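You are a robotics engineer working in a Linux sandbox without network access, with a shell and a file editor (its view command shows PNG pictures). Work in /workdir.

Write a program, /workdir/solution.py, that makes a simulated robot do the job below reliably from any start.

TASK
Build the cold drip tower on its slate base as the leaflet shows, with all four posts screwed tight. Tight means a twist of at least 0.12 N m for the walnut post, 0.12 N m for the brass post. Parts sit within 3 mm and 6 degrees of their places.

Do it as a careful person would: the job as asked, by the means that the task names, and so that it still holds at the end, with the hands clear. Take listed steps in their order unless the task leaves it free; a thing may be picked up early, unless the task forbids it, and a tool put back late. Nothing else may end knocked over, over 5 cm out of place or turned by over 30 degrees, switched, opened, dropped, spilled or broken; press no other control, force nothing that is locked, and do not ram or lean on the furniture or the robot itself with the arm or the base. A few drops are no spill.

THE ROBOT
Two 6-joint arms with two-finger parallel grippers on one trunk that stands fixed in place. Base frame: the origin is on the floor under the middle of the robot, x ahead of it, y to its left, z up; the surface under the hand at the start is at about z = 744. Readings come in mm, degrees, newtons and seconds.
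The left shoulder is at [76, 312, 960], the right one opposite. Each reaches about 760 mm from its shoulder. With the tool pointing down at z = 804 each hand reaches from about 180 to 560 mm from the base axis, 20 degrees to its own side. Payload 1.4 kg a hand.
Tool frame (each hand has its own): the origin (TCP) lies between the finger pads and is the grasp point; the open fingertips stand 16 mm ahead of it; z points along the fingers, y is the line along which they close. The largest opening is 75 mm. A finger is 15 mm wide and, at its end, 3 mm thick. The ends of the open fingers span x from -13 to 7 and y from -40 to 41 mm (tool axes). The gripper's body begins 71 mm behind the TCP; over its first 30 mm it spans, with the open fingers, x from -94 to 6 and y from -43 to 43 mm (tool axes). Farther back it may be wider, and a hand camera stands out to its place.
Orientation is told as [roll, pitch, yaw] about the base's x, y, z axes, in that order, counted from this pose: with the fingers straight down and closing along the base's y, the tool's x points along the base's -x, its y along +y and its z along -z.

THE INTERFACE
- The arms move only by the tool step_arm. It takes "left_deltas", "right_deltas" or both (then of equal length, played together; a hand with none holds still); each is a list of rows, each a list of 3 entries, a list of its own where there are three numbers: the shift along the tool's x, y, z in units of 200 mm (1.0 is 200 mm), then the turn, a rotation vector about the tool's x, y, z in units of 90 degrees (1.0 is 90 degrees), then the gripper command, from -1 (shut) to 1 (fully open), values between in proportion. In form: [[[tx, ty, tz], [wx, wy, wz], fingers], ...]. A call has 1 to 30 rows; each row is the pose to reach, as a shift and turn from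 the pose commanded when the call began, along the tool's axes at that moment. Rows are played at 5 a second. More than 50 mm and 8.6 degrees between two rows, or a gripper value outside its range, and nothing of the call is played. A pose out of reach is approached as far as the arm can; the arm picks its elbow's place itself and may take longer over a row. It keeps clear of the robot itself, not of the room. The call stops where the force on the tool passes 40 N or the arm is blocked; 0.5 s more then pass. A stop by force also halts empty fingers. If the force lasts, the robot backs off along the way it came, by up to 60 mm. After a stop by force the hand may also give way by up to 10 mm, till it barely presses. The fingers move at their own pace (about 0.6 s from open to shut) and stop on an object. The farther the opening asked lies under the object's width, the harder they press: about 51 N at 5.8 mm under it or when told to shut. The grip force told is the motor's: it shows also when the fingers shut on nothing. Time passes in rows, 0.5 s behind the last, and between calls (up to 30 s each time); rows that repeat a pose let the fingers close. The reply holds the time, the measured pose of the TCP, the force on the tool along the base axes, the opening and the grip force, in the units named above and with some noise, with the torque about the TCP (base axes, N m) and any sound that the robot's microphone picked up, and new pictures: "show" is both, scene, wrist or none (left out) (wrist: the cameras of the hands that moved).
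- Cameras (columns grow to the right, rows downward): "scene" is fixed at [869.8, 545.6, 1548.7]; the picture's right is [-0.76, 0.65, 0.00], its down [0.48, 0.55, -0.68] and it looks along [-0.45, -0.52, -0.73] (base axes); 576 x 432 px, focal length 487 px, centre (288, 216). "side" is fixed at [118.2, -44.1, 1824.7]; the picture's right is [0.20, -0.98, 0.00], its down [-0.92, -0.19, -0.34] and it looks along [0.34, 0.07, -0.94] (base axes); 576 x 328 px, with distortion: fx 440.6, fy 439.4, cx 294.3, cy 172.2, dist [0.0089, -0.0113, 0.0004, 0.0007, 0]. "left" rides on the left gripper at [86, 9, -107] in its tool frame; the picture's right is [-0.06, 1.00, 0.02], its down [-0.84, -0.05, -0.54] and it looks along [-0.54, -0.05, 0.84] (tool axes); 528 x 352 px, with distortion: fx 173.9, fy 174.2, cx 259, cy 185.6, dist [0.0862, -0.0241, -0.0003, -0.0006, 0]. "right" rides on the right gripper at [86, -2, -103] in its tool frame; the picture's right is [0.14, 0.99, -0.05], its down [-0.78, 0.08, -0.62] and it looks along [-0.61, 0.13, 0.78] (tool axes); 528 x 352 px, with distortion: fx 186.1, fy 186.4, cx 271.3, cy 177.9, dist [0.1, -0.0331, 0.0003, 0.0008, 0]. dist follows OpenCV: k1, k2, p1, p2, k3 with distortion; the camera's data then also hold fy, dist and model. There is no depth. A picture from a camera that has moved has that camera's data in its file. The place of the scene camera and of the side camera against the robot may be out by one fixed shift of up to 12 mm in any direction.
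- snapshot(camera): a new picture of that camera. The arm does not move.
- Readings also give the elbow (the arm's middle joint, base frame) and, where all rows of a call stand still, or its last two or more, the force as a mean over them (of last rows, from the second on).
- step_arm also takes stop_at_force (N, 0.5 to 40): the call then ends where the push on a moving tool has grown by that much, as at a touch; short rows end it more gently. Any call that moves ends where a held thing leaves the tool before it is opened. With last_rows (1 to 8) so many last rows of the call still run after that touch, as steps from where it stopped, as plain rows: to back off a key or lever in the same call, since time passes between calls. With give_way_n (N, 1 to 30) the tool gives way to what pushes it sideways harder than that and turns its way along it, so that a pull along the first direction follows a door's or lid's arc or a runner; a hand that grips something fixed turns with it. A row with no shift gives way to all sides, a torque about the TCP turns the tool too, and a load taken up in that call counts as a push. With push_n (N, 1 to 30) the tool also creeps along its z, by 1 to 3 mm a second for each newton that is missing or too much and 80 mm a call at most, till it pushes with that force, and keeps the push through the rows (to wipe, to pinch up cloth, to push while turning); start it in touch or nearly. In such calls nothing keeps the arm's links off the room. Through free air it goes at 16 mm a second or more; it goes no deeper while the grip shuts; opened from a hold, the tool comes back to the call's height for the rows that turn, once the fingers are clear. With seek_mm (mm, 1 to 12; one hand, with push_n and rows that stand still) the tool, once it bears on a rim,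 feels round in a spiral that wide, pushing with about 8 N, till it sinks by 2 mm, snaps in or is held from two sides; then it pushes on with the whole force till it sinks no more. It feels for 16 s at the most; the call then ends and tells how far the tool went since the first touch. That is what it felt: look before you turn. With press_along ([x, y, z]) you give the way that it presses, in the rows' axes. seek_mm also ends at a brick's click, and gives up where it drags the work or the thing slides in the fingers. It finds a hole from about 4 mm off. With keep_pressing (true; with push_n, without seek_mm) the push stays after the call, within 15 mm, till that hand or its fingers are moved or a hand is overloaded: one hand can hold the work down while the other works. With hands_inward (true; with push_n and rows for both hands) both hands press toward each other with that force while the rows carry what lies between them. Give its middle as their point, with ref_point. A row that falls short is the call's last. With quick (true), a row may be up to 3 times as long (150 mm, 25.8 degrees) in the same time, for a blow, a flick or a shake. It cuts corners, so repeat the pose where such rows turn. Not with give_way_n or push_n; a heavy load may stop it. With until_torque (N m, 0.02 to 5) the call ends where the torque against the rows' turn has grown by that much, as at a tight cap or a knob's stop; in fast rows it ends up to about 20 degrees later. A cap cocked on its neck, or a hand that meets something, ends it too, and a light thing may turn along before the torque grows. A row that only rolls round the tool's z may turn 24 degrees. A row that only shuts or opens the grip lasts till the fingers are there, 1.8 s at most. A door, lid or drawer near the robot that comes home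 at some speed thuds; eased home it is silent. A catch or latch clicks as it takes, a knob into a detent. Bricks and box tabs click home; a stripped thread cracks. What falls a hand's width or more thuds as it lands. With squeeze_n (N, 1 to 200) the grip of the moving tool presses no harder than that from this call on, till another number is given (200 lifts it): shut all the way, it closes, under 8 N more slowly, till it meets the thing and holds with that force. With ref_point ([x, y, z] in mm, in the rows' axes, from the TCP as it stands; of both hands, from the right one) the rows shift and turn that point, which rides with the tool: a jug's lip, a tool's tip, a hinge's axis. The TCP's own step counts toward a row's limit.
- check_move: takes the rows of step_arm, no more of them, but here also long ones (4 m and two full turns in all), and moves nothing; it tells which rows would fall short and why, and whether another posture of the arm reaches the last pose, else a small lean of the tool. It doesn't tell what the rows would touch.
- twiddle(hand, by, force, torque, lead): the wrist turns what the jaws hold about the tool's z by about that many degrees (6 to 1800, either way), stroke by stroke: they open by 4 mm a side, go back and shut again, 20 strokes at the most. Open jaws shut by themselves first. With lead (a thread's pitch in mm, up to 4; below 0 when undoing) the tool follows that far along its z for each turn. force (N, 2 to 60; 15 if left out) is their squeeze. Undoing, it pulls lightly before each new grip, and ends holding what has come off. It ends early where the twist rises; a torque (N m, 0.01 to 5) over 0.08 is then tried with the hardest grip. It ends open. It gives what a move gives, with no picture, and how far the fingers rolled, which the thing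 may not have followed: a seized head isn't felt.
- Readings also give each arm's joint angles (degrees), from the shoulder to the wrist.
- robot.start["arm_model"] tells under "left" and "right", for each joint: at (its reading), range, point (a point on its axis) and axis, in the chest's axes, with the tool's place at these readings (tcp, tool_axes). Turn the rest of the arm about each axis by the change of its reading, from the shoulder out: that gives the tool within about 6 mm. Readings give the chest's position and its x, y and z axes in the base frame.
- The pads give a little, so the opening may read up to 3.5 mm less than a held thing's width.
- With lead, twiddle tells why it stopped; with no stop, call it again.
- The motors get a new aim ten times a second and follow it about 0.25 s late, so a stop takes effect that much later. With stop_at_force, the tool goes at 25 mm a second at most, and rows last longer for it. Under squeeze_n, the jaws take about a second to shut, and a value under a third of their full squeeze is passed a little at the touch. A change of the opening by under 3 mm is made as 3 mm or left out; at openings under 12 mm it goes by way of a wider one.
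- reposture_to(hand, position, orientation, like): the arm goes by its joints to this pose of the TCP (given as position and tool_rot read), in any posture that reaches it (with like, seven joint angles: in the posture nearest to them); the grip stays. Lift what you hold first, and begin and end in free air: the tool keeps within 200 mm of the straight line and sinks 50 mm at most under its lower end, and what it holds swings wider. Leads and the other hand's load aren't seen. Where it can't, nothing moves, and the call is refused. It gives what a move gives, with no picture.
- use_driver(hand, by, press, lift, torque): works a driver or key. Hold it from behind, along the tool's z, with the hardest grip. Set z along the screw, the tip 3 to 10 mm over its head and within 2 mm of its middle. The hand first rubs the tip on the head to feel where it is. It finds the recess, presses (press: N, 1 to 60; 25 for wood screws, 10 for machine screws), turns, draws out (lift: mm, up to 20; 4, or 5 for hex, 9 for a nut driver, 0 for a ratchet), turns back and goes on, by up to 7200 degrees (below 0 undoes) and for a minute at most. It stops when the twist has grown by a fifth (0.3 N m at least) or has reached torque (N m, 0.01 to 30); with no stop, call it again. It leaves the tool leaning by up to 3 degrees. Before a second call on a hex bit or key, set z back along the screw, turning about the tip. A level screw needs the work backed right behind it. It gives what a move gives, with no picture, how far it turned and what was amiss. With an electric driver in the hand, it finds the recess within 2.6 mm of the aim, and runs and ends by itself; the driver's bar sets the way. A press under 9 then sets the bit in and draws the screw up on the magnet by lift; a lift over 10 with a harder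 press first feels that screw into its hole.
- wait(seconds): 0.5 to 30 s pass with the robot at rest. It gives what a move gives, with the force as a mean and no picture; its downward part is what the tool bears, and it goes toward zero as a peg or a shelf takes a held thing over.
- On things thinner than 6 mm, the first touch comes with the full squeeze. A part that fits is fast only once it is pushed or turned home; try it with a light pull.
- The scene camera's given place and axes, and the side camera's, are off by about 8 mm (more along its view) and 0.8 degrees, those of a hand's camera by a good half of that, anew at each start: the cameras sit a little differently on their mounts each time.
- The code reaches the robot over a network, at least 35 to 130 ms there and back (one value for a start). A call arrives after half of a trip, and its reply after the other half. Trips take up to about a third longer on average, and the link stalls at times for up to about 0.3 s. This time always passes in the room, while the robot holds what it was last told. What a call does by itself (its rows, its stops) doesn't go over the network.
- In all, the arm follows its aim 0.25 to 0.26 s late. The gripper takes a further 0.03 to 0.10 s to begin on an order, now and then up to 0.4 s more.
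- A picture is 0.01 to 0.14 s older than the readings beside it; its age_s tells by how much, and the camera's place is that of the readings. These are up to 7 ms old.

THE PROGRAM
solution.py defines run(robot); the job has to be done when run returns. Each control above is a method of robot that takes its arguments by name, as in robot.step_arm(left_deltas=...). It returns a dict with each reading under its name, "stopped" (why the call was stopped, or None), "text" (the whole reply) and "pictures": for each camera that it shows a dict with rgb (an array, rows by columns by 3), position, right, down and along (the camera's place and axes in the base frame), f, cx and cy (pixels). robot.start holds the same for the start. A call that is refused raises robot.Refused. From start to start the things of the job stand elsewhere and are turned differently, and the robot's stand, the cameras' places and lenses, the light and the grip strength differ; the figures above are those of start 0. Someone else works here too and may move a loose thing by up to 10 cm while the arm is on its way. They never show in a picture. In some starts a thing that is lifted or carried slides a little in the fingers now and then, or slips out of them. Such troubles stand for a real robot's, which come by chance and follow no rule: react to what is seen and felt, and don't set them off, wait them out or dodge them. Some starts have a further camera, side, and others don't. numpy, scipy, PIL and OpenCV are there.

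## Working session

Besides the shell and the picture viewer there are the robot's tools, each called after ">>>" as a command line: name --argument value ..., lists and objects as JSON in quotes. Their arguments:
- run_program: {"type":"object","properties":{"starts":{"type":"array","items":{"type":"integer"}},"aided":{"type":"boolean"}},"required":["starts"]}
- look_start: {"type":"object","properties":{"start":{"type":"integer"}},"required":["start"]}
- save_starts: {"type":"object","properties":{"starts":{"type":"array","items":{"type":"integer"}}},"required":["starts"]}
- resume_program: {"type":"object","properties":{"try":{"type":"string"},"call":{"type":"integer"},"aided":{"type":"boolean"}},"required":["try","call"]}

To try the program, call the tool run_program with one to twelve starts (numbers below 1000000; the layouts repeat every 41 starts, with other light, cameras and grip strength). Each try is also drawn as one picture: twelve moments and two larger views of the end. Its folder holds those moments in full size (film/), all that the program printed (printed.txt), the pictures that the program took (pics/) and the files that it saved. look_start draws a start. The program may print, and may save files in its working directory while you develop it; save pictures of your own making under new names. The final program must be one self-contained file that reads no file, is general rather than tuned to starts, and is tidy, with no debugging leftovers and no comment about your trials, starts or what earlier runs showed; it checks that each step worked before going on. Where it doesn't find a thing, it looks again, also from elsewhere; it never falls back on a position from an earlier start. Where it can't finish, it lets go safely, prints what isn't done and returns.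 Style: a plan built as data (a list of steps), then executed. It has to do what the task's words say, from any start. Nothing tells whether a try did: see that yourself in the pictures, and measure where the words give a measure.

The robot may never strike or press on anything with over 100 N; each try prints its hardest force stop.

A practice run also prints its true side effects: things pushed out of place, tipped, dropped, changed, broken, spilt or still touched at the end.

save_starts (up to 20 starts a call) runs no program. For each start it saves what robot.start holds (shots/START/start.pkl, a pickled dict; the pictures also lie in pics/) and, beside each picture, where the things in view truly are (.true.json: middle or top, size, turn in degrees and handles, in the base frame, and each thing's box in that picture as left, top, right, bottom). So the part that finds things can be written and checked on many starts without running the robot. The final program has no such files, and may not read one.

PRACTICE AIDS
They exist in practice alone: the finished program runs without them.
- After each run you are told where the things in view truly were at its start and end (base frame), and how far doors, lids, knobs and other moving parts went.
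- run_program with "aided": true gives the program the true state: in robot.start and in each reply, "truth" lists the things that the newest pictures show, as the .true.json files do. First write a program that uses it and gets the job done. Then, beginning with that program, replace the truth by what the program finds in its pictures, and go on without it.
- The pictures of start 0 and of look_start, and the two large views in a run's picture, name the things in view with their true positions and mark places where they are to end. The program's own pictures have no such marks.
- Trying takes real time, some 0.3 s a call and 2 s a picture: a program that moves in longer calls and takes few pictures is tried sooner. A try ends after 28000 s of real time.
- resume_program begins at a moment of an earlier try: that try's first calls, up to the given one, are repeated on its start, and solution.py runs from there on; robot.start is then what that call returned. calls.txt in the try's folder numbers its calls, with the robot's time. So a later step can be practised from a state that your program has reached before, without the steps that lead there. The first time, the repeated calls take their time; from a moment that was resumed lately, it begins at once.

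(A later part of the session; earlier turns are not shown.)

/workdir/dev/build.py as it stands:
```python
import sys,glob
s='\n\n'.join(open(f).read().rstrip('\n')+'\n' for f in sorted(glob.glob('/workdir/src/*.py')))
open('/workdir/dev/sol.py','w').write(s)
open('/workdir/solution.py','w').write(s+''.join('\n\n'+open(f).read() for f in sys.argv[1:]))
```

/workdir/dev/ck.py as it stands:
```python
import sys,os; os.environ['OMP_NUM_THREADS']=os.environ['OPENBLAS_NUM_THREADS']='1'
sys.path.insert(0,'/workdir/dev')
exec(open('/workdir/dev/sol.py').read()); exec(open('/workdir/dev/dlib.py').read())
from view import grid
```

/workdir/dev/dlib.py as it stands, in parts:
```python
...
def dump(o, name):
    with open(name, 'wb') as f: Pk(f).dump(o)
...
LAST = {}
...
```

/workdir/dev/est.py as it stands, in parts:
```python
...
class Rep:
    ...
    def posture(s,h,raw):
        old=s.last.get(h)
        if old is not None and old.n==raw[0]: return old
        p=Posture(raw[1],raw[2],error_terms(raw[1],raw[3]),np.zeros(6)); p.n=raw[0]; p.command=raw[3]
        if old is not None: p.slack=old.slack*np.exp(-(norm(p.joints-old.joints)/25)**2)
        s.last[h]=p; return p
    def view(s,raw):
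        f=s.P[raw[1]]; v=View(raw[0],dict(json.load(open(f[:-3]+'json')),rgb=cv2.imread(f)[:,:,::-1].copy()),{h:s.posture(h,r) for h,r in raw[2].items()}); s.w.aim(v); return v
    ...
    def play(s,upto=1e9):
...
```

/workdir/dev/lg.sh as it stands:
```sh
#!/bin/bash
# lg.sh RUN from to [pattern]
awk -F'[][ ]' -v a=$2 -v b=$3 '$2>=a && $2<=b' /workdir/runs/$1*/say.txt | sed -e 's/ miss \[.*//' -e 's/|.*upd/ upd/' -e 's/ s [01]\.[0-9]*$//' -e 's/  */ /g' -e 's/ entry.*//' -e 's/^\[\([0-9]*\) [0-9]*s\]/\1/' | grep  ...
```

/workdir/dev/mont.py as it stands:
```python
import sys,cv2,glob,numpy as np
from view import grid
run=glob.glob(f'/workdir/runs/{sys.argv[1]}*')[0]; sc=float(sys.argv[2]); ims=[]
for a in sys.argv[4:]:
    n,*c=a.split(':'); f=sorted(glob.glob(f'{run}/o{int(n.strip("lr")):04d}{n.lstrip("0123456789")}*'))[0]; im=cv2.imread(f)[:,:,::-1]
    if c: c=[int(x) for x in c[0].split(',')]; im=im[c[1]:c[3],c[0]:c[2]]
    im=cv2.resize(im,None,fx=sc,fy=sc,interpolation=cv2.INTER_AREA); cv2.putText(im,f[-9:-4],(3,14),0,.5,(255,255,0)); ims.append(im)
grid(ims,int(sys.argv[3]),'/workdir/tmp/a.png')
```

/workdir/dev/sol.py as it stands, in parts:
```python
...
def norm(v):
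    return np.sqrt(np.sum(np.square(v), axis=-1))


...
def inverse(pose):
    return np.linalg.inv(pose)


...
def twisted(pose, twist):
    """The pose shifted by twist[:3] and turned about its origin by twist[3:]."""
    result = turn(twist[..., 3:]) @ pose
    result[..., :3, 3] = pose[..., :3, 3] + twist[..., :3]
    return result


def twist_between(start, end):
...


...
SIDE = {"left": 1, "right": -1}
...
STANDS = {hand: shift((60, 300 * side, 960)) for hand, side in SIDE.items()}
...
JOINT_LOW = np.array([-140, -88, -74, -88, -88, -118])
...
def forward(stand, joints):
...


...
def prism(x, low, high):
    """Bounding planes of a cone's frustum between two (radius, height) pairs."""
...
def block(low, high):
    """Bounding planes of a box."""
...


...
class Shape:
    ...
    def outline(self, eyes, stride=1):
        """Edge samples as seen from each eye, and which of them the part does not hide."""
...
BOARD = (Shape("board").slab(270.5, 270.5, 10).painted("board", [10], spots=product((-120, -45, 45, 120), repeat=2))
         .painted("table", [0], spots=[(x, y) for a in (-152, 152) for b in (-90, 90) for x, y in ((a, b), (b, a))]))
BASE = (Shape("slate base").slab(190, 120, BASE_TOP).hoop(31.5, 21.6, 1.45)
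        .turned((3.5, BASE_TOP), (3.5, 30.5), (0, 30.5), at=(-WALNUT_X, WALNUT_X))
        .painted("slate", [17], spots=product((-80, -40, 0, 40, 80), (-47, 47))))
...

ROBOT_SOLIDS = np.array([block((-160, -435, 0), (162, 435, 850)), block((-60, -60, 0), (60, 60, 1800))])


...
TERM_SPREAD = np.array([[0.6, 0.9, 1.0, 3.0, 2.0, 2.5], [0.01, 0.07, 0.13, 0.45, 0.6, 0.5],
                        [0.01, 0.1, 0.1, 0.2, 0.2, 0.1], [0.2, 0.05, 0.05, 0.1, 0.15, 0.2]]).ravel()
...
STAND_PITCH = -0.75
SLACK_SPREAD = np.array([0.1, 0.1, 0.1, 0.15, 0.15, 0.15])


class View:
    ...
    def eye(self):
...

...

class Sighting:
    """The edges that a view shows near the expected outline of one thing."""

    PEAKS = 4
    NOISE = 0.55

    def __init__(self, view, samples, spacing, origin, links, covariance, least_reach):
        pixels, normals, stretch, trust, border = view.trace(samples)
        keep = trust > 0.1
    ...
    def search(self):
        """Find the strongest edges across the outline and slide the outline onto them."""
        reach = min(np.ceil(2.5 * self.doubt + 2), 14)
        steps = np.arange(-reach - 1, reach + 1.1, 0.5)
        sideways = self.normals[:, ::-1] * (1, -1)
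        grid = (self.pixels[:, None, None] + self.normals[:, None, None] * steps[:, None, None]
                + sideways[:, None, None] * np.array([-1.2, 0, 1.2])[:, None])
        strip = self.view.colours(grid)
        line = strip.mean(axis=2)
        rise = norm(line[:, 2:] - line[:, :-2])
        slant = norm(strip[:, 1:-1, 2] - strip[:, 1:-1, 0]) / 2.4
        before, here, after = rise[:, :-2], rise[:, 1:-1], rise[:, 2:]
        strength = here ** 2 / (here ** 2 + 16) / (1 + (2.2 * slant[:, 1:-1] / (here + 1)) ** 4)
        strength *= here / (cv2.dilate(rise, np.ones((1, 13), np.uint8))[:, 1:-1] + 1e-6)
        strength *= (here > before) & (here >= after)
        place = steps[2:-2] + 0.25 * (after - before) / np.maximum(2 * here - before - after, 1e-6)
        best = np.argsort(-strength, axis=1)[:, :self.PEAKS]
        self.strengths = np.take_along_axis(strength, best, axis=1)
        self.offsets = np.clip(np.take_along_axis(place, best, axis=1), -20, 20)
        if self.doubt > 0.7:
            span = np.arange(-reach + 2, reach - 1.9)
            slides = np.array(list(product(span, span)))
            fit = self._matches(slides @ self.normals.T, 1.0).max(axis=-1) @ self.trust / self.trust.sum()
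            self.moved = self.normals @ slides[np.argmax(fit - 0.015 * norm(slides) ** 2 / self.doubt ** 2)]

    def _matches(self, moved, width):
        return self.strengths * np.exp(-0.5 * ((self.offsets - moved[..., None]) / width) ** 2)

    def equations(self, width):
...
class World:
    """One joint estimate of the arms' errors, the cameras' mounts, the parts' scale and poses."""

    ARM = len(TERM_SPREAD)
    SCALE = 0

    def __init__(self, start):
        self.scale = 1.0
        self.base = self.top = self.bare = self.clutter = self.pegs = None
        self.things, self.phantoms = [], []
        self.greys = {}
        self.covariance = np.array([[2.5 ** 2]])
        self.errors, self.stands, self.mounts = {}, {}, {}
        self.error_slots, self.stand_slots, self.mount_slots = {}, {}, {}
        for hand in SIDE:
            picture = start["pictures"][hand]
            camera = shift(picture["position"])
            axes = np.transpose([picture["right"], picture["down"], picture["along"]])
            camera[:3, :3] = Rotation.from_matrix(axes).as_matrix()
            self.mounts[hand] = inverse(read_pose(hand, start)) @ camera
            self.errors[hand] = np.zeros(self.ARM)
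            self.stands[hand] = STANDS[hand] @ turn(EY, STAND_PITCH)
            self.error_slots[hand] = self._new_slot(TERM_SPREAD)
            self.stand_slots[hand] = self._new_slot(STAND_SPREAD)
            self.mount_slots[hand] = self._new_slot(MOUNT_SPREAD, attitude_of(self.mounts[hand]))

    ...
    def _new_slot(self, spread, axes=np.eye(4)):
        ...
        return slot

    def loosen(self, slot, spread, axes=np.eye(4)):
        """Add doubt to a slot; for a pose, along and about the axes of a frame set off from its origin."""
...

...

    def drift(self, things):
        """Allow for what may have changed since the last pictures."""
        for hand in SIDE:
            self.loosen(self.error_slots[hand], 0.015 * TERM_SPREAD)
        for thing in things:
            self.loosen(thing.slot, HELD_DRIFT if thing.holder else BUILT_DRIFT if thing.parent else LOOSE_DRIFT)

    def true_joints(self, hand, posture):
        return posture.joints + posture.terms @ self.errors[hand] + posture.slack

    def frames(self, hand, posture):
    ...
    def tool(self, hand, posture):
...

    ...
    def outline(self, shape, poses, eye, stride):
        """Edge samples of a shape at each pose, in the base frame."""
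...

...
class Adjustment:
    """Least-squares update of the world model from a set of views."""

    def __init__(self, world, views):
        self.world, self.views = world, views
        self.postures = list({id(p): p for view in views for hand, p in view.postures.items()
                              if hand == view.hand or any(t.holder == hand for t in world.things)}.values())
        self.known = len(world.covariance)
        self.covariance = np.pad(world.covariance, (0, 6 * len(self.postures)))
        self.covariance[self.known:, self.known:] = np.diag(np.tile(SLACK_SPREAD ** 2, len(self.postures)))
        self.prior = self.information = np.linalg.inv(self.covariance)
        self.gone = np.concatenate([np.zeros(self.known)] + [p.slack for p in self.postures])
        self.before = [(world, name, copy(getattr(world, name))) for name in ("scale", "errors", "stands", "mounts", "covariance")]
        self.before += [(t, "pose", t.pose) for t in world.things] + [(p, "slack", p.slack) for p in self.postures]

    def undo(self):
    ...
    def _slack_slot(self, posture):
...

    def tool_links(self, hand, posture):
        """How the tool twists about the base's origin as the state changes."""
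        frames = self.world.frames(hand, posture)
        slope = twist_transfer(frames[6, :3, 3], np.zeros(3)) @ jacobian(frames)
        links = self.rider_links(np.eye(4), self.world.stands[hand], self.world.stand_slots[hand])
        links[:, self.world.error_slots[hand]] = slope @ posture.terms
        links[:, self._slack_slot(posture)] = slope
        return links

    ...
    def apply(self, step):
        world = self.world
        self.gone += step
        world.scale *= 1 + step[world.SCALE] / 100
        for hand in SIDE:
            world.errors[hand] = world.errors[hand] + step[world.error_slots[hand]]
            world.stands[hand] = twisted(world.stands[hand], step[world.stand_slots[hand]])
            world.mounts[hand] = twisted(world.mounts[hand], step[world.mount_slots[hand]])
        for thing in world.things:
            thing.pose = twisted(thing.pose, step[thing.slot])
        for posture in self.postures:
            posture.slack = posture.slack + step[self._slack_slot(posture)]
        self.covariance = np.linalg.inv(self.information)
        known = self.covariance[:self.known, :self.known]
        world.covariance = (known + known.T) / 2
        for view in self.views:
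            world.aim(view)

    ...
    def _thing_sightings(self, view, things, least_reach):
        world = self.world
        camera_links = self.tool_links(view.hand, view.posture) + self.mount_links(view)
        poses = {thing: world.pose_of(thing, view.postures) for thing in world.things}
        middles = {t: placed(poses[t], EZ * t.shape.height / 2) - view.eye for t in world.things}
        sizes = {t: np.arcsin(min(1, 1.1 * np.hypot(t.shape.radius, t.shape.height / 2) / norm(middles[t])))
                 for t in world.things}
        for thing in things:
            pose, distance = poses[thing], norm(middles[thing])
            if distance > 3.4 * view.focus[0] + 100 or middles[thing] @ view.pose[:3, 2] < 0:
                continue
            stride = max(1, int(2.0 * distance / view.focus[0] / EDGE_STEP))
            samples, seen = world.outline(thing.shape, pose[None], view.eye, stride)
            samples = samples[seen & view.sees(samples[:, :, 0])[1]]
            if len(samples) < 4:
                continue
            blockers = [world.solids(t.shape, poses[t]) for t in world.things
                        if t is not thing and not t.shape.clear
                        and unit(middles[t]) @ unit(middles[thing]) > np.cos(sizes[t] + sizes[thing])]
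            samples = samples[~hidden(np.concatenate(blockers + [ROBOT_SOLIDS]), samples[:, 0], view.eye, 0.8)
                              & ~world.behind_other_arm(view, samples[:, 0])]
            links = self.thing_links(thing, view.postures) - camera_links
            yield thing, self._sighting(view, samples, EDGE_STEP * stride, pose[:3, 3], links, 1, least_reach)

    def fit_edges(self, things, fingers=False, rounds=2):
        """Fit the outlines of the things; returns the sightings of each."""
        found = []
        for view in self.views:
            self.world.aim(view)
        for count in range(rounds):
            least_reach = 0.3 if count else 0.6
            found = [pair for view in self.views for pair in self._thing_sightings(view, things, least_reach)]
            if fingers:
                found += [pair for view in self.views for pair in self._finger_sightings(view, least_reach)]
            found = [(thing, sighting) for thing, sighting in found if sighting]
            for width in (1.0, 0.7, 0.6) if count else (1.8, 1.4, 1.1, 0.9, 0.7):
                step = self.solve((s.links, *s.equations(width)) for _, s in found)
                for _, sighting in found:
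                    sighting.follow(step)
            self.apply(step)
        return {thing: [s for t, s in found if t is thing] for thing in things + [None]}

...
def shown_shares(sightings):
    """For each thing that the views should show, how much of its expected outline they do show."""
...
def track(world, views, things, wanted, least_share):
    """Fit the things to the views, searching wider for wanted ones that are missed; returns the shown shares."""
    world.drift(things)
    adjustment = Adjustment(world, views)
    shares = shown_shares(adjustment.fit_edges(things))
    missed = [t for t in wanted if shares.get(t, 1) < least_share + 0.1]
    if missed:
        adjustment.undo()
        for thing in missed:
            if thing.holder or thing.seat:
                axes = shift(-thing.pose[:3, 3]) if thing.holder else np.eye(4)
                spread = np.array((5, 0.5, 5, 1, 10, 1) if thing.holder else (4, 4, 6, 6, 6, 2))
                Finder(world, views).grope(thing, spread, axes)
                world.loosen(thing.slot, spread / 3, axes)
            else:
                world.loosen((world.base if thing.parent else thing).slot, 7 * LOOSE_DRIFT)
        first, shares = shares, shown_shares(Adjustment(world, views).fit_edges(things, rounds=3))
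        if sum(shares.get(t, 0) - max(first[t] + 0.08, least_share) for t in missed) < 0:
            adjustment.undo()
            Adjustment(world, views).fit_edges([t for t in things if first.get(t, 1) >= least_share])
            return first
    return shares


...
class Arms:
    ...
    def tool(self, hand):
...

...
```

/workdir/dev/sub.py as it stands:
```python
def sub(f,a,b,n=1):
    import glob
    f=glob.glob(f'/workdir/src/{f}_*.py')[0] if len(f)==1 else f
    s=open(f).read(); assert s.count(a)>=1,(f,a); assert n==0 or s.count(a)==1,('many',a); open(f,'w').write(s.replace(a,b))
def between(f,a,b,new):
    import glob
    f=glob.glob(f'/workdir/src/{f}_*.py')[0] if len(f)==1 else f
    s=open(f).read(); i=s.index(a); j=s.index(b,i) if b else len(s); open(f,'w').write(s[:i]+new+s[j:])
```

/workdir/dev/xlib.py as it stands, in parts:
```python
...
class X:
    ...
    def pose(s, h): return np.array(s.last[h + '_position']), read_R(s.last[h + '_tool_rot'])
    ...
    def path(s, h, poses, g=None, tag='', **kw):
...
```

```bash
cd /workdir && cp -r src tmp/src_016 && python3 - <<'E'
import sys; sys.path.insert(0,'/workdir/dev')
from sub import *
sub('c','''ROBOT_SOLIDS = np.array([block((-160, -435, 0), (162, 435, 850)), block((-60, -60, 0), (60, 60, 1800))])
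''','''ROBOT_SOLIDS = np.array([block((-160, -430, 790), (160, 430, 860)), block((-100, -110, 0), (100, 110, 790)),
                         block((-60, -60, 0), (60, 60, 1800))]
                        + [prism(0, *profile) @ inverse(stand) for stand in STANDS.values()
                           for profile in (((56, -100), (66, 30)), ((66, 30), (36, 130)))])
ROBOT_SHADE = ROBOT_SOLIDS[:3] - (0, 0, 0, 8)
''')
sub('c','''SLACK_SPREAD = np.array([0.1, 0.1, 0.1, 0.15, 0.15, 0.15])
''','''QUIRK_SPREAD = np.array([0.12, 0.15, 0.15, 0.22, 0.22, 0.22])
SLACK_SPREAD = np.array([0.05, 0.04, 0.04, 0.07, 0.07, 0.08])
''')
between('c','''        if self.doubt > 0.7:''','''    def _matches''','''
''')
sub('c','"""Find the strongest edges across the outline and slide the outline onto them."""','"""Find the strongest edges across the outline."""')
sub('c','''    def _matches(self, moved, width):
        return self.strengths * np.exp(-0.5 * ((self.offsets - moved[..., None]) / width) ** 2)
''','''    def _matches(self, moved, width):
        return agreement(self.offsets, self.strengths, moved, width)
''')
sub('c','''class Sighting:''','''def agreement(offsets, strengths, moved, width):
    """How well each of the edges found agrees with an outline that is moved by so many pixels."""
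    return strengths * np.exp(-0.5 * ((offsets - moved[..., None]) / width) ** 2)


class Sighting:''')
sub('c','''    """One joint estimate of the arms' errors, the cameras' mounts, the parts' scale and poses."""
''','''    """One joint estimate of the arms' errors, the cameras' mounts, the parts' scale and poses.

    What the error terms leave unexplained is an arm's quirk, which holds only near the posture of its last picture.
    """
''')
sub('c','''        self.error_slots, self.stand_slots, self.mount_slots = {}, {}, {}
''','''        self.quirks, self.anchors = dict.fromkeys(SIDE, np.zeros(6)), dict.fromkeys(SIDE, JOINT_LOW)
        self.error_slots, self.quirk_slots, self.stand_slots, self.mount_slots = {}, {}, {}, {}
''')
sub('c','''            self.stand_slots[hand] = self._new''','''            self.quirk_slots[hand] = self._new_slot(QUIRK_SPREAD)
            self.stand_slots[hand] = self._new''')
sub('c','''    def drift(self, things):
        """Allow for what may have changed since the last pictures."""
        for hand in SIDE:
            self.loosen(self.error_slots[hand], 0.015 * TERM_SPREAD)
''','''    def familiarity(self, hand, joints):
        return np.exp(-(norm(joints - self.anchors[hand]) / 35) ** 2)

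    def drift(self, things, postures):
        """Allow for what may have changed since the last pictures."""
        for hand, posture in postures.items():
            kept, slot = 0.995 * self.familiarity(hand, posture.joints), self.quirk_slots[hand]
            self.quirks[hand], self.anchors[hand] = kept * self.quirks[hand], posture.joints
            self.covariance[slot] *= kept
            self.covariance[:, slot] *= kept
            self.loosen(slot, np.sqrt(1 - kept ** 2) * QUIRK_SPREAD)
            self.loosen(self.error_slots[hand], 0.01 * TERM_SPREAD)
''')
sub('c','''    def true_joints(self, hand, posture):
        return posture.joints + posture.terms @ self.errors[hand] + posture.slack
''','''    def offsets(self, hand, joints, terms):
        """How much the true joint angles exceed these readings."""
        return terms @ self.errors[hand] + self.familiarity(hand, joints) * self.quirks[hand]

    def true_joints(self, hand, posture):
        return posture.joints + self.offsets(hand, posture.joints, posture.terms) + posture.slack
''')
between('c','''        self.postures = list({id(p)''','''        self.prior = self.information''','''        postures = {id(p): (hand, p) for view in views for hand, p in view.postures.items()
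                    if hand == view.hand or any(t.holder == hand for t in world.things)}.values()
        self.postures = [posture for _, posture in postures]
        self.known = len(world.covariance)
        self.covariance = np.pad(world.covariance, (0, 6 * len(postures)))
        self.covariance[self.known:, self.known:] = np.diag(np.ravel(
            [SLACK_SPREAD ** 2 + (1 - world.familiarity(hand, p.joints) ** 2) * QUIRK_SPREAD ** 2 for hand, p in postures]))
''')
sub('c','''        self.before = [(world, name, copy(getattr(world, name))) for name in ("scale", "errors", "stands", "mounts", "covariance")]
''','''        self.before = [(world, name, copy(getattr(world, name)))
                       for name in ("scale", "errors", "quirks", "stands", "mounts", "covariance")]
''')
sub('c','''        links[:, self._slack_slot(posture)] = slope
''','''        links[:, self.world.quirk_slots[hand]] = slope * self.world.familiarity(hand, posture.joints)
        links[:, self._slack_slot(posture)] = slope
''')
sub('c','''            world.stands[hand] = twisted(''','''            world.quirks[hand] = world.quirks[hand] + step[world.quirk_slots[hand]]
            world.stands[hand] = twisted(''')
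sub('c','''middles[thing] @ view.pose[:3, 2] < 0:''','''middles[thing] @ view.pose[:3, 2] < -thing.shape.radius / 2:''')
sub('c','blockers + [ROBOT_SOLIDS]','blockers + [ROBOT_SHADE]')
sub('c','''    """Least-squares update of the world model from a set of views."""
''','''    """Least-squares update of the world model from a set of views."""

    DRAWS = np.r_[np.zeros((1, 6)), np.random.default_rng(0).normal(size=(600, 6))]
''')
sub('c','''    def fit_edges(self, things, fingers=False, rounds=2):
        """Fit the outlines of the things; returns the sightings of each."""
''','''    def _guess(self, sightings):
        """Move outlines together to the best of many states that are drawn from the present doubt."""
        if all(sighting.doubt < 0.7 for sighting in sightings):
            return
        slopes, trust, offsets, strengths = map(np.concatenate, zip(
            *[(s.slopes[:, :7] @ s.links, s.trust, s.offsets, s.strengths) for s in sightings]))
        used = np.flatnonzero(slopes.any(axis=0))
        motions = slopes[:, used] @ np.linalg.cholesky(self.covariance[np.ix_(used, used)] + 1e-7 * np.eye(len(used)))
        powers, modes = np.linalg.eigh(motions.T * trust @ motions / trust.sum())
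        motions, sizes = motions @ modes[:, -6:], np.sqrt(np.maximum(powers[-6:], 1e-6))
        chosen = np.searchsorted(np.cumsum(trust), np.linspace(0.005, 0.995, 100) * trust.sum())
        best = np.zeros((1, 6))
        for pixels, count, width in ((6, 600, 1.2), (1.0, 40, 0.9), (0.4, 30, 0.7)):
            spread = np.minimum(1.4 * sizes ** 2 / (sizes ** 2 + 0.2), pixels / sizes)
            draws = (best[:, None] + spread * self.DRAWS[:count]).reshape(-1, 6)
            fit = agreement(offsets[chosen], strengths[chosen], draws @ motions[chosen].T, width).max(axis=-1).mean(axis=-1)
            best = draws[np.argsort(0.006 * norm(draws) ** 2 - fit)[:8]]
        for sighting, moved in zip(sightings, np.split(motions @ best[0], np.cumsum([len(s.trust) for s in sightings]))):
            sighting.moved = moved

    def fit_edges(self, things, steady=(), fingers=False, rounds=2):
        """Fit the outlines of the things, the steady ones as one scene; returns the sightings of each."""
''')
sub('c','''            for width in (1.0, 0.7, 0.6) if count else (1.8, 1.4, 1.1, 0.9, 0.7):''','''            for group in ([[s for thing, s in found if thing in steady and s.view is view] for view in self.views]
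                          + [[s] for thing, s in found if thing not in steady]):
                self._guess(group)
            for width in (1.0, 0.7, 0.6) if count else (1.4, 1.2, 1.0, 0.8, 0.7):''')
sub('d','''    world.drift(things)
    adjustment = Adjustment(world, views)
    shares = shown_shares(adjustment.fit_edges(things))''','''    world.drift(things, views[0].postures)
    steady = [t for t in things if not t.holder and not t.seat]
    adjustment = Adjustment(world, views)
    shares = shown_shares(adjustment.fit_edges(things, steady))''')
sub('d','fit_edges(things, rounds=3))','fit_edges(things, [t for t in steady if t not in missed], rounds=3))')
sub('d','>= least_share])\n','>= least_share], steady)\n')
sub('dev/est.py',"        if old is not None: p.slack=old.slack*np.exp(-(norm(p.joints-old.joints)/25)**2)\n","")
E
cd dev; python3 build.py dlib.py; ./lg.sh 016_start69 0 2000 'STEP|DONE|FAIL' | head; (python3 est.py 016_start81 108 150 fresh | cut -c1-100 > /tmp/a.txt &); time python3 est.py 016_start69 100 175 fresh | cut -c1-100; cat /tmp/a.txt
```

```text
54 STEP cork coaster
130 FAILED the cork coaster did not go into its place in carry_out>bring>put
192 DONE cork coaster 229 s
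192 STEP first walnut post
268 FAILED the walnut post did not go into its place in carry_out>bring>put
332 FAILED the walnut post did not go into its place in carry_out>bring>put
446 FAILED the walnut post did not go into its place in carry_out>bring>put
510 FAILED the walnut post did not go into its place in carry_out>bring>put
574 FAILED the walnut post did not go into its place in carry_out>recover>set_down>put
638 FAILED the walnut post did not go into its place in carry_out>bring>put
100 rl cork_coas=.94/.71 slate_bas=.87/.80 [ 0.7 -0.1 -0.6]
103 rl cork_coas=.87/.75 slate_bas=.87/.79 [ 0.2  0.1 -0.4]
106 rl cork_coas=.95/.70 slate_bas=.87/.79 [ 0.3  0.5 -0.4]
109 rl cork_coas=.92/.69 slate_bas=.88/.79 [ 0.9 -0.3 -0.1]
112 rl cork_coas=.88/.67 slate_bas=.87/.78 [ 0.4  0.2 -0.7]
115 rl cork_coas=.84/.67 slate_bas=.89/.78 [-0.3 -0.1 -0.2]
118 rl cork_coas=.88/.65 slate_bas=.88/.77 [ 0.1  0.3 -0.4]
121 rl cork_coas=.90/.72 slate_bas=.88/.77 [ 0.1  0.4 -0.2]
124 rl cork_coas=.89/.66 slate_bas=.89/.76 [ 0.3 -0.3 -1. ]
127 rl cork_coas=.91/.64 slate_bas=.89/.76 [ 0.5  0.3 -0.9]
130 rl cork_coas=.90/.52 slate_bas=.87/.76 [-0.1 -0.3 -0.9]
134 l slate_bas=.88 [0. 0. 0.]
137 rl cork_coas=.85/.67 slate_bas=.91/.87 [-0.5  0.4 -0.9]
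140 rl cork_coas=.97/.80 slate_bas=.93/.86 [-0.5  0.5  0.2]
143 rl cork_coas=.00/.86 slate_bas=.93/.87 [-0.4  0.4  0.1]
146 rl cork_coas=.93/.85 slate_bas=.90/.86 [-1.   0.1  0.2]
149 rl cork_coas=.00/.87 slate_bas=.94/.87 [0.1 0.1 0.7]
152 rl cork_coas=.98/.89 slate_bas=.94/.86 [-0.7 -0.2  0.9]
155 rl cork_coas=.96/.81 slate_bas=.90/.86 [-0.4  0.3  0.3]
158 rl cork_coas=.00/.90 slate_bas=.93/.87 [-0.4  0.2  0.6]
161 rl cork_coas=.99/.91 slate_bas=.93/.87 [-0.6  0.1  0.6]
164 rl cork_coas=.97/.87 slate_bas=.91/.85 [-0.3 -0.7  1.1]
167 rl cork_coas=.99/.91 slate_bas=.92/.87 [-0.8  0.4  0.8]
170 rl cork_coas=.94/.83 slate_bas=.94/.85 [-0.2 -0.4  0.5]
173 rl cork_coas=.98/.93 slate_bas=.94/.86 [-0.7 -0.2  0.3]
109 r walnut_po=.93 slate_bas=.76 [ 2.1  2.3 -1.6]
112 r walnut_po=.95 slate_bas=.82 [ 2.2  2.9 -1.3]
116 r walnut_po=.97 slate_bas=.79 [ 1.9  3.1 -1.1]
118 l slate_bas=.82 [0. 0. 0.]
121 rl walnut_po=.96/.84 slate_bas=.91/.84 [-0.2  1.4  0.1]
124 rl walnut_po=.95/.68 slate_bas=.90/.81 [0.2 0.6 0.1]
127 rl walnut_po=.94/.71 slate_bas=.92/.83 [-0.3  1.1  0.5]
130 rl walnut_po=.95/.84 slate_bas=.92/.84 [0.8 1.3 0. ]
133 rl walnut_po=.96/.85 slate_bas=.85/.83 [ 0.5  1.5 -0.1]
136 rl walnut_po=.94/.92 slate_bas=.84/.83 [ 0.2  1.1 -0.4]
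139 rl walnut_po=.94/.92 slate_bas=.87/.84 [ 0.2  0.9 -0.4]
142 rl walnut_po=.93/.91 slate_bas=.82/.83 [0.2 1.3 0.3]
145 rl walnut_po=.92/.85 slate_bas=.72/.84 [ 0.1  0.9 -0.2]
149 rl walnut_po=.91/.82 slate_bas=.78/.83 [ 0.3  1.6 -1.5]
real	0m49.791s
user	0m46.994s
sys	0m1.957s
```

```bash
cd /workdir/dev; python3 est.py 016_start69 143 290 | cut -c1-100 | awk 'NR>16' | awk 'NR%2==1'; python3 mont.py off 1 3 143r:500,350,1050,800 146r:500,350,1050,800 143l:500,350,1050,800
```

```text
192 rl cork_coas=.90/.86 slate_bas=.94/.85 [0.  2.5 1.4]
199 l walnut_po=.91 slate_bas=- 
206 l walnut_po=.97 slate_bas=- 
211 lr walnut_po=.93/.32 slate_bas=.47/.71 
217 lr walnut_po=.92/.43 slate_bas=.62/.73 
223 lr walnut_po=.90/.35 slate_bas=.57/.69 
229 lr walnut_po=.90/.33 slate_bas=.59/.69 
235 lr walnut_po=.92/.37 slate_bas=.69/.72 
241 lr walnut_po=.90/.34 slate_bas=.63/.70 
247 lr walnut_po=.93/.37 slate_bas=.70/.73 
253 lr walnut_po=.91/.35 slate_bas=.63/.69 
259 lr walnut_po=.91/.33 slate_bas=.69/.69 
265 lr walnut_po=.91/.36 slate_bas=.75/.70 
272 r slate_bas=.70 [0. 0. 0.]
278 lr walnut_po=.94/.24 slate_bas=.69/.65 
284 lr walnut_po=.90/.86 slate_bas=.80/.71 
290 lr walnut_po=.92/.79 slate_bas=.81/.73 
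```

View /workdir/tmp/a.png

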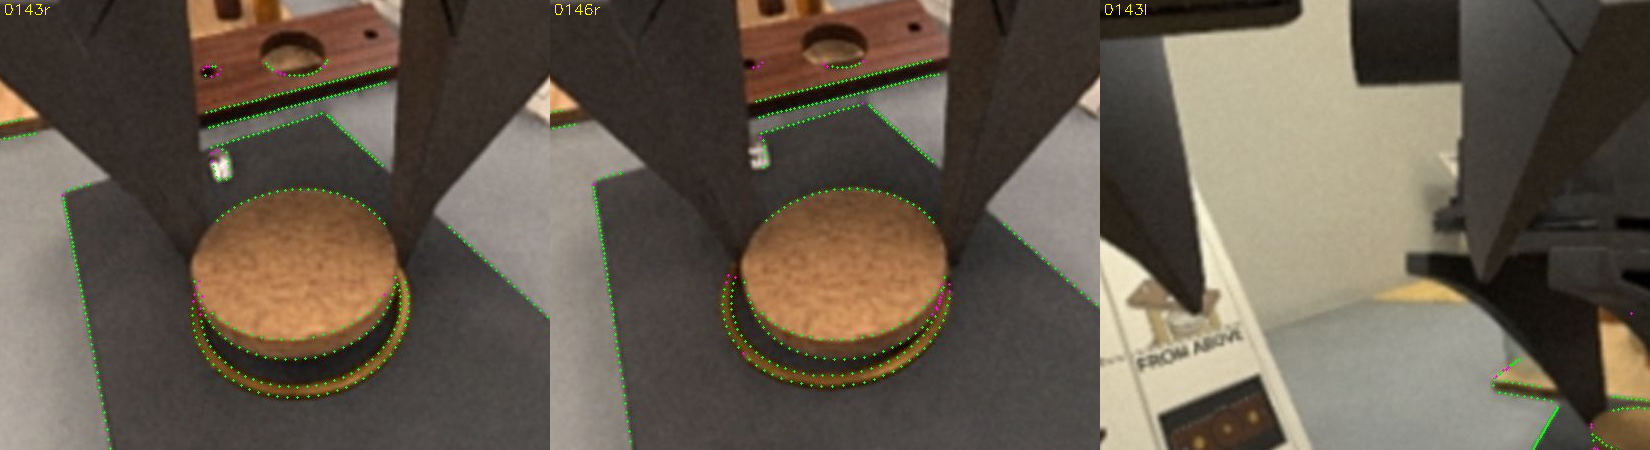

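```bash
cd /workdir/dev; ls ../runs/off | grep -E 'o02[01]' | tr '\n' ' '; python3 mont.py off 0.55 2 208r 211r 211l 290r
```

```text
o0202l.jpg o0206l.jpg o0208r.jpg o0211l.jpg o0211r.jpg o0214l.jpg o0214r.jpg o0217l.jpg o0217r.jpg 
```

View /workdir/tmp/a.png

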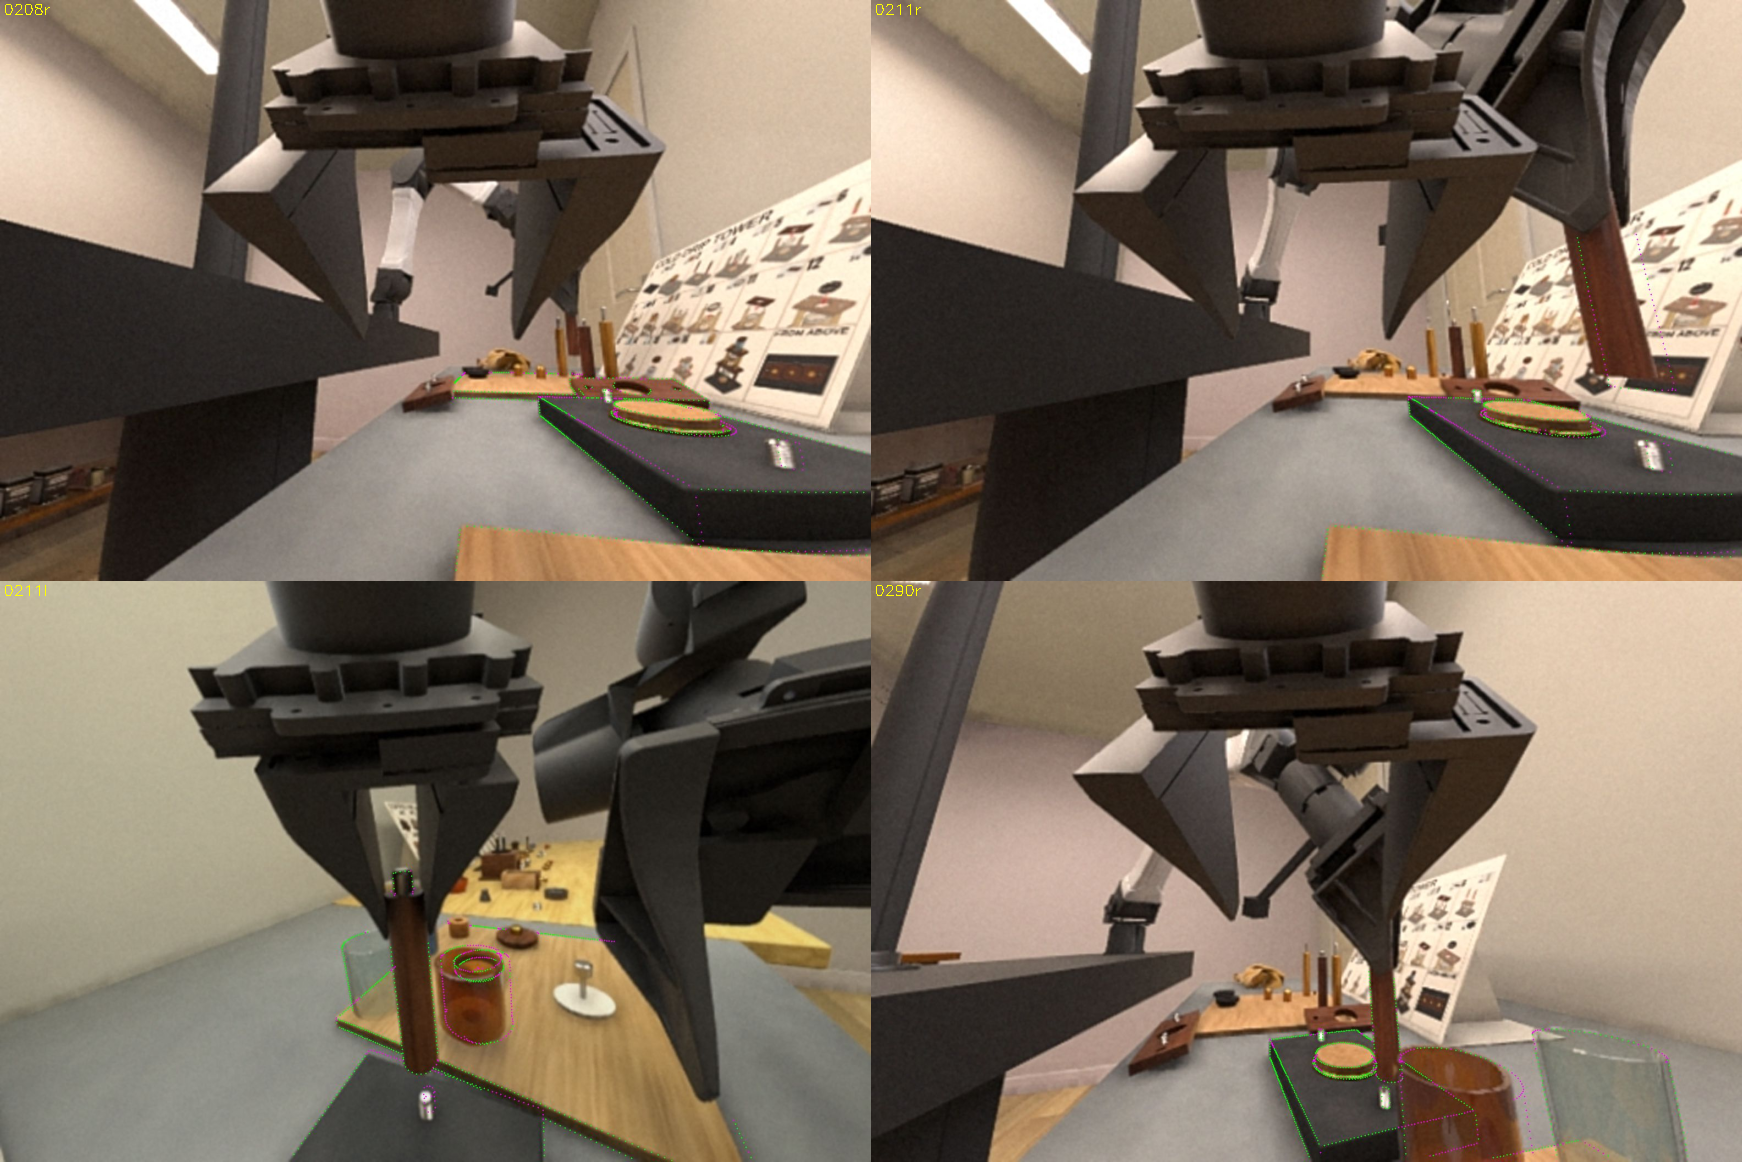

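```bash
cd /workdir/dev; cat > t26.py <<'E'
"""camera poses with wide quirks"""
from est import *
R=Rep(sys.argv[1],'fresh' in sys.argv); out=[]; first=True
g=R.play(); 
_d=World.drift
def drift(w,th,p):
    global first
    if first: QUIRK_SPREAD[:]*=3; first=False; R.w0=_c.deepcopy((w.errors,w.stands,w.mounts))
    _d(w,th,p)
import copy as _c
World.drift=drift
last={}
_t=track
def track(w,V,th,wanted,ls):
    if all(norm(v.posture.joints-last.get(v.hand,0))<4 for v in V) and last.get('n',0)>=3: return None
    last['n']=last.get('n',0)+1 if all(norm(v.posture.joints-last.get(v.hand,0))<4 for v in V) else 0
    if last['n']==0: last.update({v.hand:v.posture.joints for v in V})
    return _t(w,V,[t for t in w.things if t in th or t.shape in (BOARD,BASE)],wanted,ls)
import est; est.track=track
for n,V,wanted,r,old,truth in R.play(int(sys.argv[2])+.5):
    if r is None: continue
    for v in V:
        S=[s for t,l in LAST['S'].items() for s in l if s.view is v and not t.holder]; W=sum(s.trust.sum() for s in S)+1e-9
        e,st,m=R.w0; p0=forward(st[v.hand],v.posture.joints+v.posture.terms@e[v.hand])
        out.append(dict(n=n,hand=v.hand,q=v.posture.joints,cmd=v.posture.command,pose=v.pose,share=sum(s.trust.sum()*s.support for s in S)/W,W=W,d=twist_between(p0,R.w.tool(v.hand,v.posture)),mount=R.w.mounts[v.hand],held=[t.shape.name for t in R.w.things if t.holder==v.hand]))
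pickle.dump(out,open(f'/workdir/tmp/cam{sys.argv[1]}.pkl','wb'))
for h in SIDE:
    o=[x for x in out if x['hand']==h]
    for a,b in zip(o,o[1:]+[None]):
        if b is None or norm(a['q']-b['q'])>12: print(a['n'],h[0],a['q'].round(),round(a['share'],2),round(a['W']),a['d'].round(1),*a['held'])
E
(python3 t26.py 016_start81 900 > /tmp/a.txt &); python3 t26.py 016_start69 700; sleep 100; cat /tmp/a.txt
```

```text
130 l [-19.  61. -41.  71. -48.  85.] 0.84 387 [ 0.3 -1.  -1.7  0.3  0.  -0.2]
192 l [-24.  19.  29.  -3. -17.  11.] 0.84 493 [-3.8  0.8  1.   0.   0.3  0.3]
196 l [ -2.  44. -24.  85. -36. 107.] 0.79 605 [-0.  -2.2  1.5  0.2 -0.6 -0.3]
206 l [-9. 14. 27. 19. -1. -1.] 0.85 700 [-3.6 -0.5  0.8 -0.2  0.2 -0. ] walnut post
253 l [-49.  54. -34.  40.  -3.   2.] 0.77 436 [-4.3  4.1  1.3  0.1  0.7  0.8] walnut post
332 l [-50.  54. -33.  38.   4.  -9.] 0.79 518 [-3.6  2.9  2.3 -0.   0.3 -0.3] walnut post
354 l [-30.  58. -34.  37. -12.  15.] 0.79 395 [-5.   0.4 -0.4  0.2  0.6 -0.1] walnut post
370 l [-29.  47. -22.  35. -12.  16.] 0.83 531 [-6.3 -0.3 -0.4  0.2  0.9  0.1]
387 l [-25.  62. -44.  49. -35.  45.] 0.82 432 [-3.7  0.9 -5.2  0.9  0.8  0.3] walnut post
471 l [-47.  47. -17.  23. -13.  11.] 0.82 460 [-5.   4.3  1.3  0.1  0.3  0.7] walnut post
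538 l [-63.  31.  20.   1. -11.   7.] 0.67 313 [-3.6  5.7  6.2 -0.4  0.5 -0.4] walnut post
602 l [-56.  45.  -8.  40. -43.  63.] 0.84 105 [-4.1 12.8  3.3  0.1  0.1 -1. ] walnut post
646 l [-43.  11.  43.   2. -22.  21.] 0.78 465 [-4.9  3.   3.7 -0.1 -0.  -0.1] walnut post
685 l [-37.  21.  33.  20. -43.  58.] 0.82 574 [-3.2  1.8  5.7 -0.2 -0.6 -0. ] walnut post
698 l [-30.  14.  31.  35. -45.  68.] 0.86 628 [-4.4  1.5  3.9  0.1 -0.1 -0.2]
56 r [  -1.   19.   22.   63.   41. -112.] 0.81 539 [-0.8  0.4  0.5  0.  -0.5 -0.2]
67 r [14. 20. 30. 38.  2. 14.] 0.9 557 [-1.8 -0.1  2.7 -0.1  0.  -0.3] cork coaster
130 r [ 32.  39.   5.  41. -11.  85.] 0.87 433 [-1.4 -3.2  2.3  0.1 -0.2  0.2] cork coaster
192 r [ 34.  42. -11.  55.   5. -33.] 0.93 487 [-2.   0.7  0.7 -0.  -0.3  0.2]
253 r [   1.   11.   50.   37.   59. -100.] 0.78 435 [-0.6 -0.7  1.3 -0.3 -0.7  0.1]
332 r [-13.   5.  39.  42.  62. -85.] 0.8 441 [ 0.1 -1.2  2.1 -0.2  0.4 -0.2]
370 r [  3.  41. -17.  35.  52. -55.] 0.9 430 [-2.2 -1.5  2.1 -0.1 -0.1 -0.2]
374 r [ 38.  61. -58.  62. -19.  44.] 0.93 222 [-1.6 -3.   0.7 -0.2  0.2 -0.4]
404 r [ 10.   0.  47.  40.  37. -89.] 0.73 497 [-0.7 -1.2  5.  -0.6  0.  -0.1]
471 r [ -7.  13.  40.  41.  67. -96.] 0.76 357 [-0.6 -0.6  2.8 -0.5  0.1  0.1]
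538 r [-13. -13.  62.  25.  57. -73.] 0.76 366 [-0.8 -2.   2.7 -0.2  0.2 -0.1]
602 r [-12.  -4.  63.  25.  58. -85.] 0.74 357 [-0.3 -3.5  4.3 -0.2  0.4 -0.3]
646 r [  24.   42.  -10.   75.   60. -111.] 0.81 372 [-1.3 -1.8  1.9 -0.  -0.6  0.1]
698 r [ 20.   6.  51.   2.  60. -57.] 0.86 579 [-1.4 -1.7  3.7 -0.3 -0.1 -0.2]
56 l [ 15.  30.   1.  64.  38. -94.] 0.85 307 [ 0.4 -0.7  0.7  0.1 -0.4 -0.2]
67 l [29. 19. 31. 36. -3.  9.] 0.87 493 [-3.  -1.1  1.6  0.1  0.   0.1] cork coaster
103 l [-32.  55. -34.  66.  -3.  -1.] 0.88 516 [-2.  -0.   2.  -0.1  0.   0.3]
149 l [ -9.  38.  -4.  33. -61.  66.] 0.84 509 [-0.8 -1.   0.9  0.4 -0.   0.1]
154 l [-34.  61. -64.  80.  17. -53.] 0.82 588 [ 0.4  0.9 -0.2  0.1 -0.1  0.5]
183 l [-32.  63. -57.  70.  16. -51.] 0.87 515 [-0.5  0.9  1.   0.1 -0.2  0.3]
250 l [-34.  64. -68.  82.  16. -54.] 0.86 579 [-0.3  0.1  0.5  0.1 -0.2  0.3]
252 l [-18.  61. -42.  34. -41.  40.] 0.84 345 [-0.6  0.1  1.  -0.3  0.1  0.3]
314 l [ -6.   7.  40.  20. -66.  66.] 0.87 443 [-0.5 -0.9  0.7  0.3  0.1 -0.1]
320 l [ -31.   25.   -3.   69.   -4. -109.] 0.87 377 [-0.8 -0.  -0.6 -0.1 -0.2 -0.1]
353 l [ -32.   29.    6.   57.   -3. -109.] 0.82 474 [-1.6 -3.1 -1.   0.1 -0.7 -0.2]
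381 l [ -31.   26.   -2.   68.   -4. -109.] 0.93 373 [-1.3 -2.9 -1.1  0.2 -0.6 -0.4]
383 l [-23.  26.  21.  12. -13.  17.] 0.79 628 [ 0.7 -1.5  3.9  0.2 -0.3 -0.5]
385 l [ 25.  42. -10.  28. -29.  40.] 0.57 454 [-1.4  1.   0.6 -0.1  0.3  0.1]
407 l [ 15.  34.  -0.  39.  10. -31.] 0.64 380 [-1.7 -0.   1.2  0.1  0.1  0.7] glass server
443 l [-32.  30.  -1.  39.  -3.  -1.] 0.8 725 [-3.  -0.4  1.6  0.2  0.2 -0.3]
446 l [-67.  62. -39.  20.  18. -17.] 0.91 549 [-1.5  0.5  3.7 -0.2  0.3  0.1]
449 l [-56.  55. -20.  19. -24.  26.] 0.89 499 [-1.9  1.   2.8  0.   0.1  0.3]
452 l [-58.  62. -30.  20. -23.  25.] 0.92 455 [-1.9  0.4  3.6 -0.1  0.   0.3]
460 l [-70.  68. -57.  35.  19. -21.] 0.92 561 [-1.7  0.3  3.9 -0.3  0.3  0.1]
463 l [-58.  60. -34.  33. -20.  27.] 0.93 496 [-1.4  1.   2.6 -0.1  0.1  0. ]
466 l [-59.  69. -45.  35. -20.  26.] 0.92 456 [-1.6  0.5  4.1 -0.2 -0.   0.1]
474 l [-74.  59. -25.  -3.  44. -23.] 0.89 553 [-2.6  0.1  3.7 -0.5  0.3  0.2]
536 l [-14.  37. -17.  32. -20.  21.] 0.82 632 [-1.7 -0.1  2.2  0.2  0.2  0. ]
541 l [-39.  42. -53.  79.  25. -48.] 0.84 409 [-1.9 -0.8  2.3 -0.1  0.2 -0. ]
570 l [-36.  43. -43.  66.  24. -44.] 0.9 391 [-2.3 -0.5  1.8  0.1 -0.   0.2]
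665 l [-39.  43. -53.  78.  25. -47.] 0.85 433 [-2.6 -0.3  2.7 -0.   0.1  0.1]
667 l [-20.  44. -44.  52. -15.  17.] 0.9 330 [-1.5 -0.2  3.6  0.  -0.1 -0. ]
702 l [-19.  13.  21.  23.  -7.   7.] 0.84 937 [-1.  -0.8  1.4  0.1  0.3  0. ]
707 l [-41.  25. -31.  82.  16. -53.] 0.84 575 [-0.8 -0.4  2.3 -0.2  0.3 -0.2]
736 l [-39.  25. -18.  69.  16. -50.] 0.86 621 [-2.8 -0.4  3.2 -0.1  0.3 -0.1]
803 l [-41.  25. -29.  81.  16. -53.] 0.87 582 [-2.2 -1.5  3.3  0.1  0.2 -0.4]
805 l [-24.  12.  12.  28.  -5.   3.] 0.9 757 [-1.7 -0.4  2.2  0.   0.2  0. ]
807 l [-66.  62. -34.  39.  68. -64.] 0.88 798 [-3.2 -1.2  2.8 -0.3  0.  -0.1]
819 l [-47.  44.  -1.   7.  -5.   4.] 0.85 535 [-3.1  1.   1.6  0.2  0.2  0.2] seat ring
844 l [-24.  24.  10.  21. -27.  31.] 0.85 839 [-1.4 -0.1  0.7  0.2 -0.1  0. ] seat ring
848 l [-21.  15.  11.  29. -29.  34.] 0.86 843 [-1.  -0.1  0.1  0.1  0.1  0.1]
851 l [ 36.  35.  -2.  70. -50. 108.] 0.81 519 [-1.7  4.   1.9  0.2  0.2  0.3]
861 l [26. 19. 23. 27. -1. -1.] 0.76 421 [-2.6 -0.9  1.   0.1  0.3  0.5] amber glass
885 l [-35.  28. -22.  63.   6. -21.] 0.85 724 [ 0.3  0.7  0.1 -0.3  0.1  0.2]
888 l [ 20.   3.  47.  12. -41.  50.] 0.88 487 [-1.8  0.8  0.6  0.2  0.5  0.3]
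891 l [  0. -13.  55.  27.   9. -26.] 0.74 438 [-2.2 -1.3  2.3 -0.1  0.7 -0. ]
898 l [  3.  -7.  53.  23.   8. -23.] 0.69 399 [-2.7 -0.3  1.9 -0.2  0.8  0.1] white filter
103 r [ 54.  14.  43.  -8. -58.  46.] 0.84 362 [-2.8 -1.4  3.6 -0.2  0.5  0.2]
106 r [ 23.  61. -52.  81.  -3. 101.] 0.79 591 [-1.1 -1.   1.6  0.2 -0.1  0.5]
116 r [20. 33. -2. 24.  2.  1.] 0.87 508 [-3.3 -1.   1.1 -0.2  0.2  0.3] walnut post
145 r [ 35.  45. -15.  21.  -2.   5.] 0.8 336 [-2.  -2.5  1.8  0.1 -0.1  0.5] walnut post
149 r [36. 34. -6. 24. -2.  5.] 0.86 434 [-2.9 -1.3  0.2 -0.   0.   0.6]
256 r [ 16.  66. -65.  82. -24.  74.] 0.93 441 [-0.1 -1.1  1.3  0.1 -0.   0.3]
266 r [ 15.  40. -15.  36.  -1.   6.] 0.91 333 [-2.  -1.6  0.7 -0.1  0.1 -0. ] walnut post
314 r [47. 21.  8. 32.  4. -2.] 0.89 591 [-1.  -1.4  0.7 -0.2  0.3 -0.3]
443 r [ 16.  22.  32. -19.  40. -24.] 0.83 732 [-3.5 -1.1  2.2 -0.1  0.2 -0.1]
480 r [ -4.  13.  37.  43.  26. -95.] 0.93 650 [-2.3 -0.8  1.8 -0.  -0.   0.1]
487 r [  1.  14.  38.  40.  26. -90.] 0.92 287 [-2.6 -2.   1.9 -0.   0.1  0.1] long deck
502 r [ 45.  46. -40.  70. -17.  54.] 0.85 595 [-2.6 -0.9  1.1 -0.   0.1  0.2]
504 r [  1.  43. -31.  85. -24. 108.] 0.94 325 [ 0.5 -0.4  1.3  0.  -0.1  0. ]
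515 r [-1. 24. 11. 21.  2.  0.] 0.95 274 [-2.6 -0.7 -0.  -0.2  0.3  0.1] brass post
536 r [ 35.  32. -32.  54.   5.  -3.] 0.81 416 [ 0.4 -1.1 -0.3 -0.1  0.3  0.3]
671 r [  7.  59. -48.  84. -20. 103.] 0.97 440 [-0.3 -0.8  1.3  0.2 -0.   0.1]
681 r [ 4. 29.  4. 23.  5. -4.] 0.93 203 [-2.1 -1.7  0.5 -0.1  0.1 -0. ] brass post
702 r [44. 15. -9. 48.  6. -3.] 0.8 662 [ 1.1 -1.5 -0.4 -0.2  0.4 -0.1]
848 r [ 35.   8.  24.  12. -21.  21.] 0.9 610 [-1.5 -1.5  0.1 -0.2  0.2 -0.1]
885 r [ 14.  27.   4.  42.  72. -72.] 0.75 618 [ 0.1 -0.5  1.5 -0.2  0.  -0.2]
900 r [ 21.  38. -40.  74.   6. -12.] 0.76 1078 [ 1.7 -0.4  0.3 -0.1  0.1  0.3]
```

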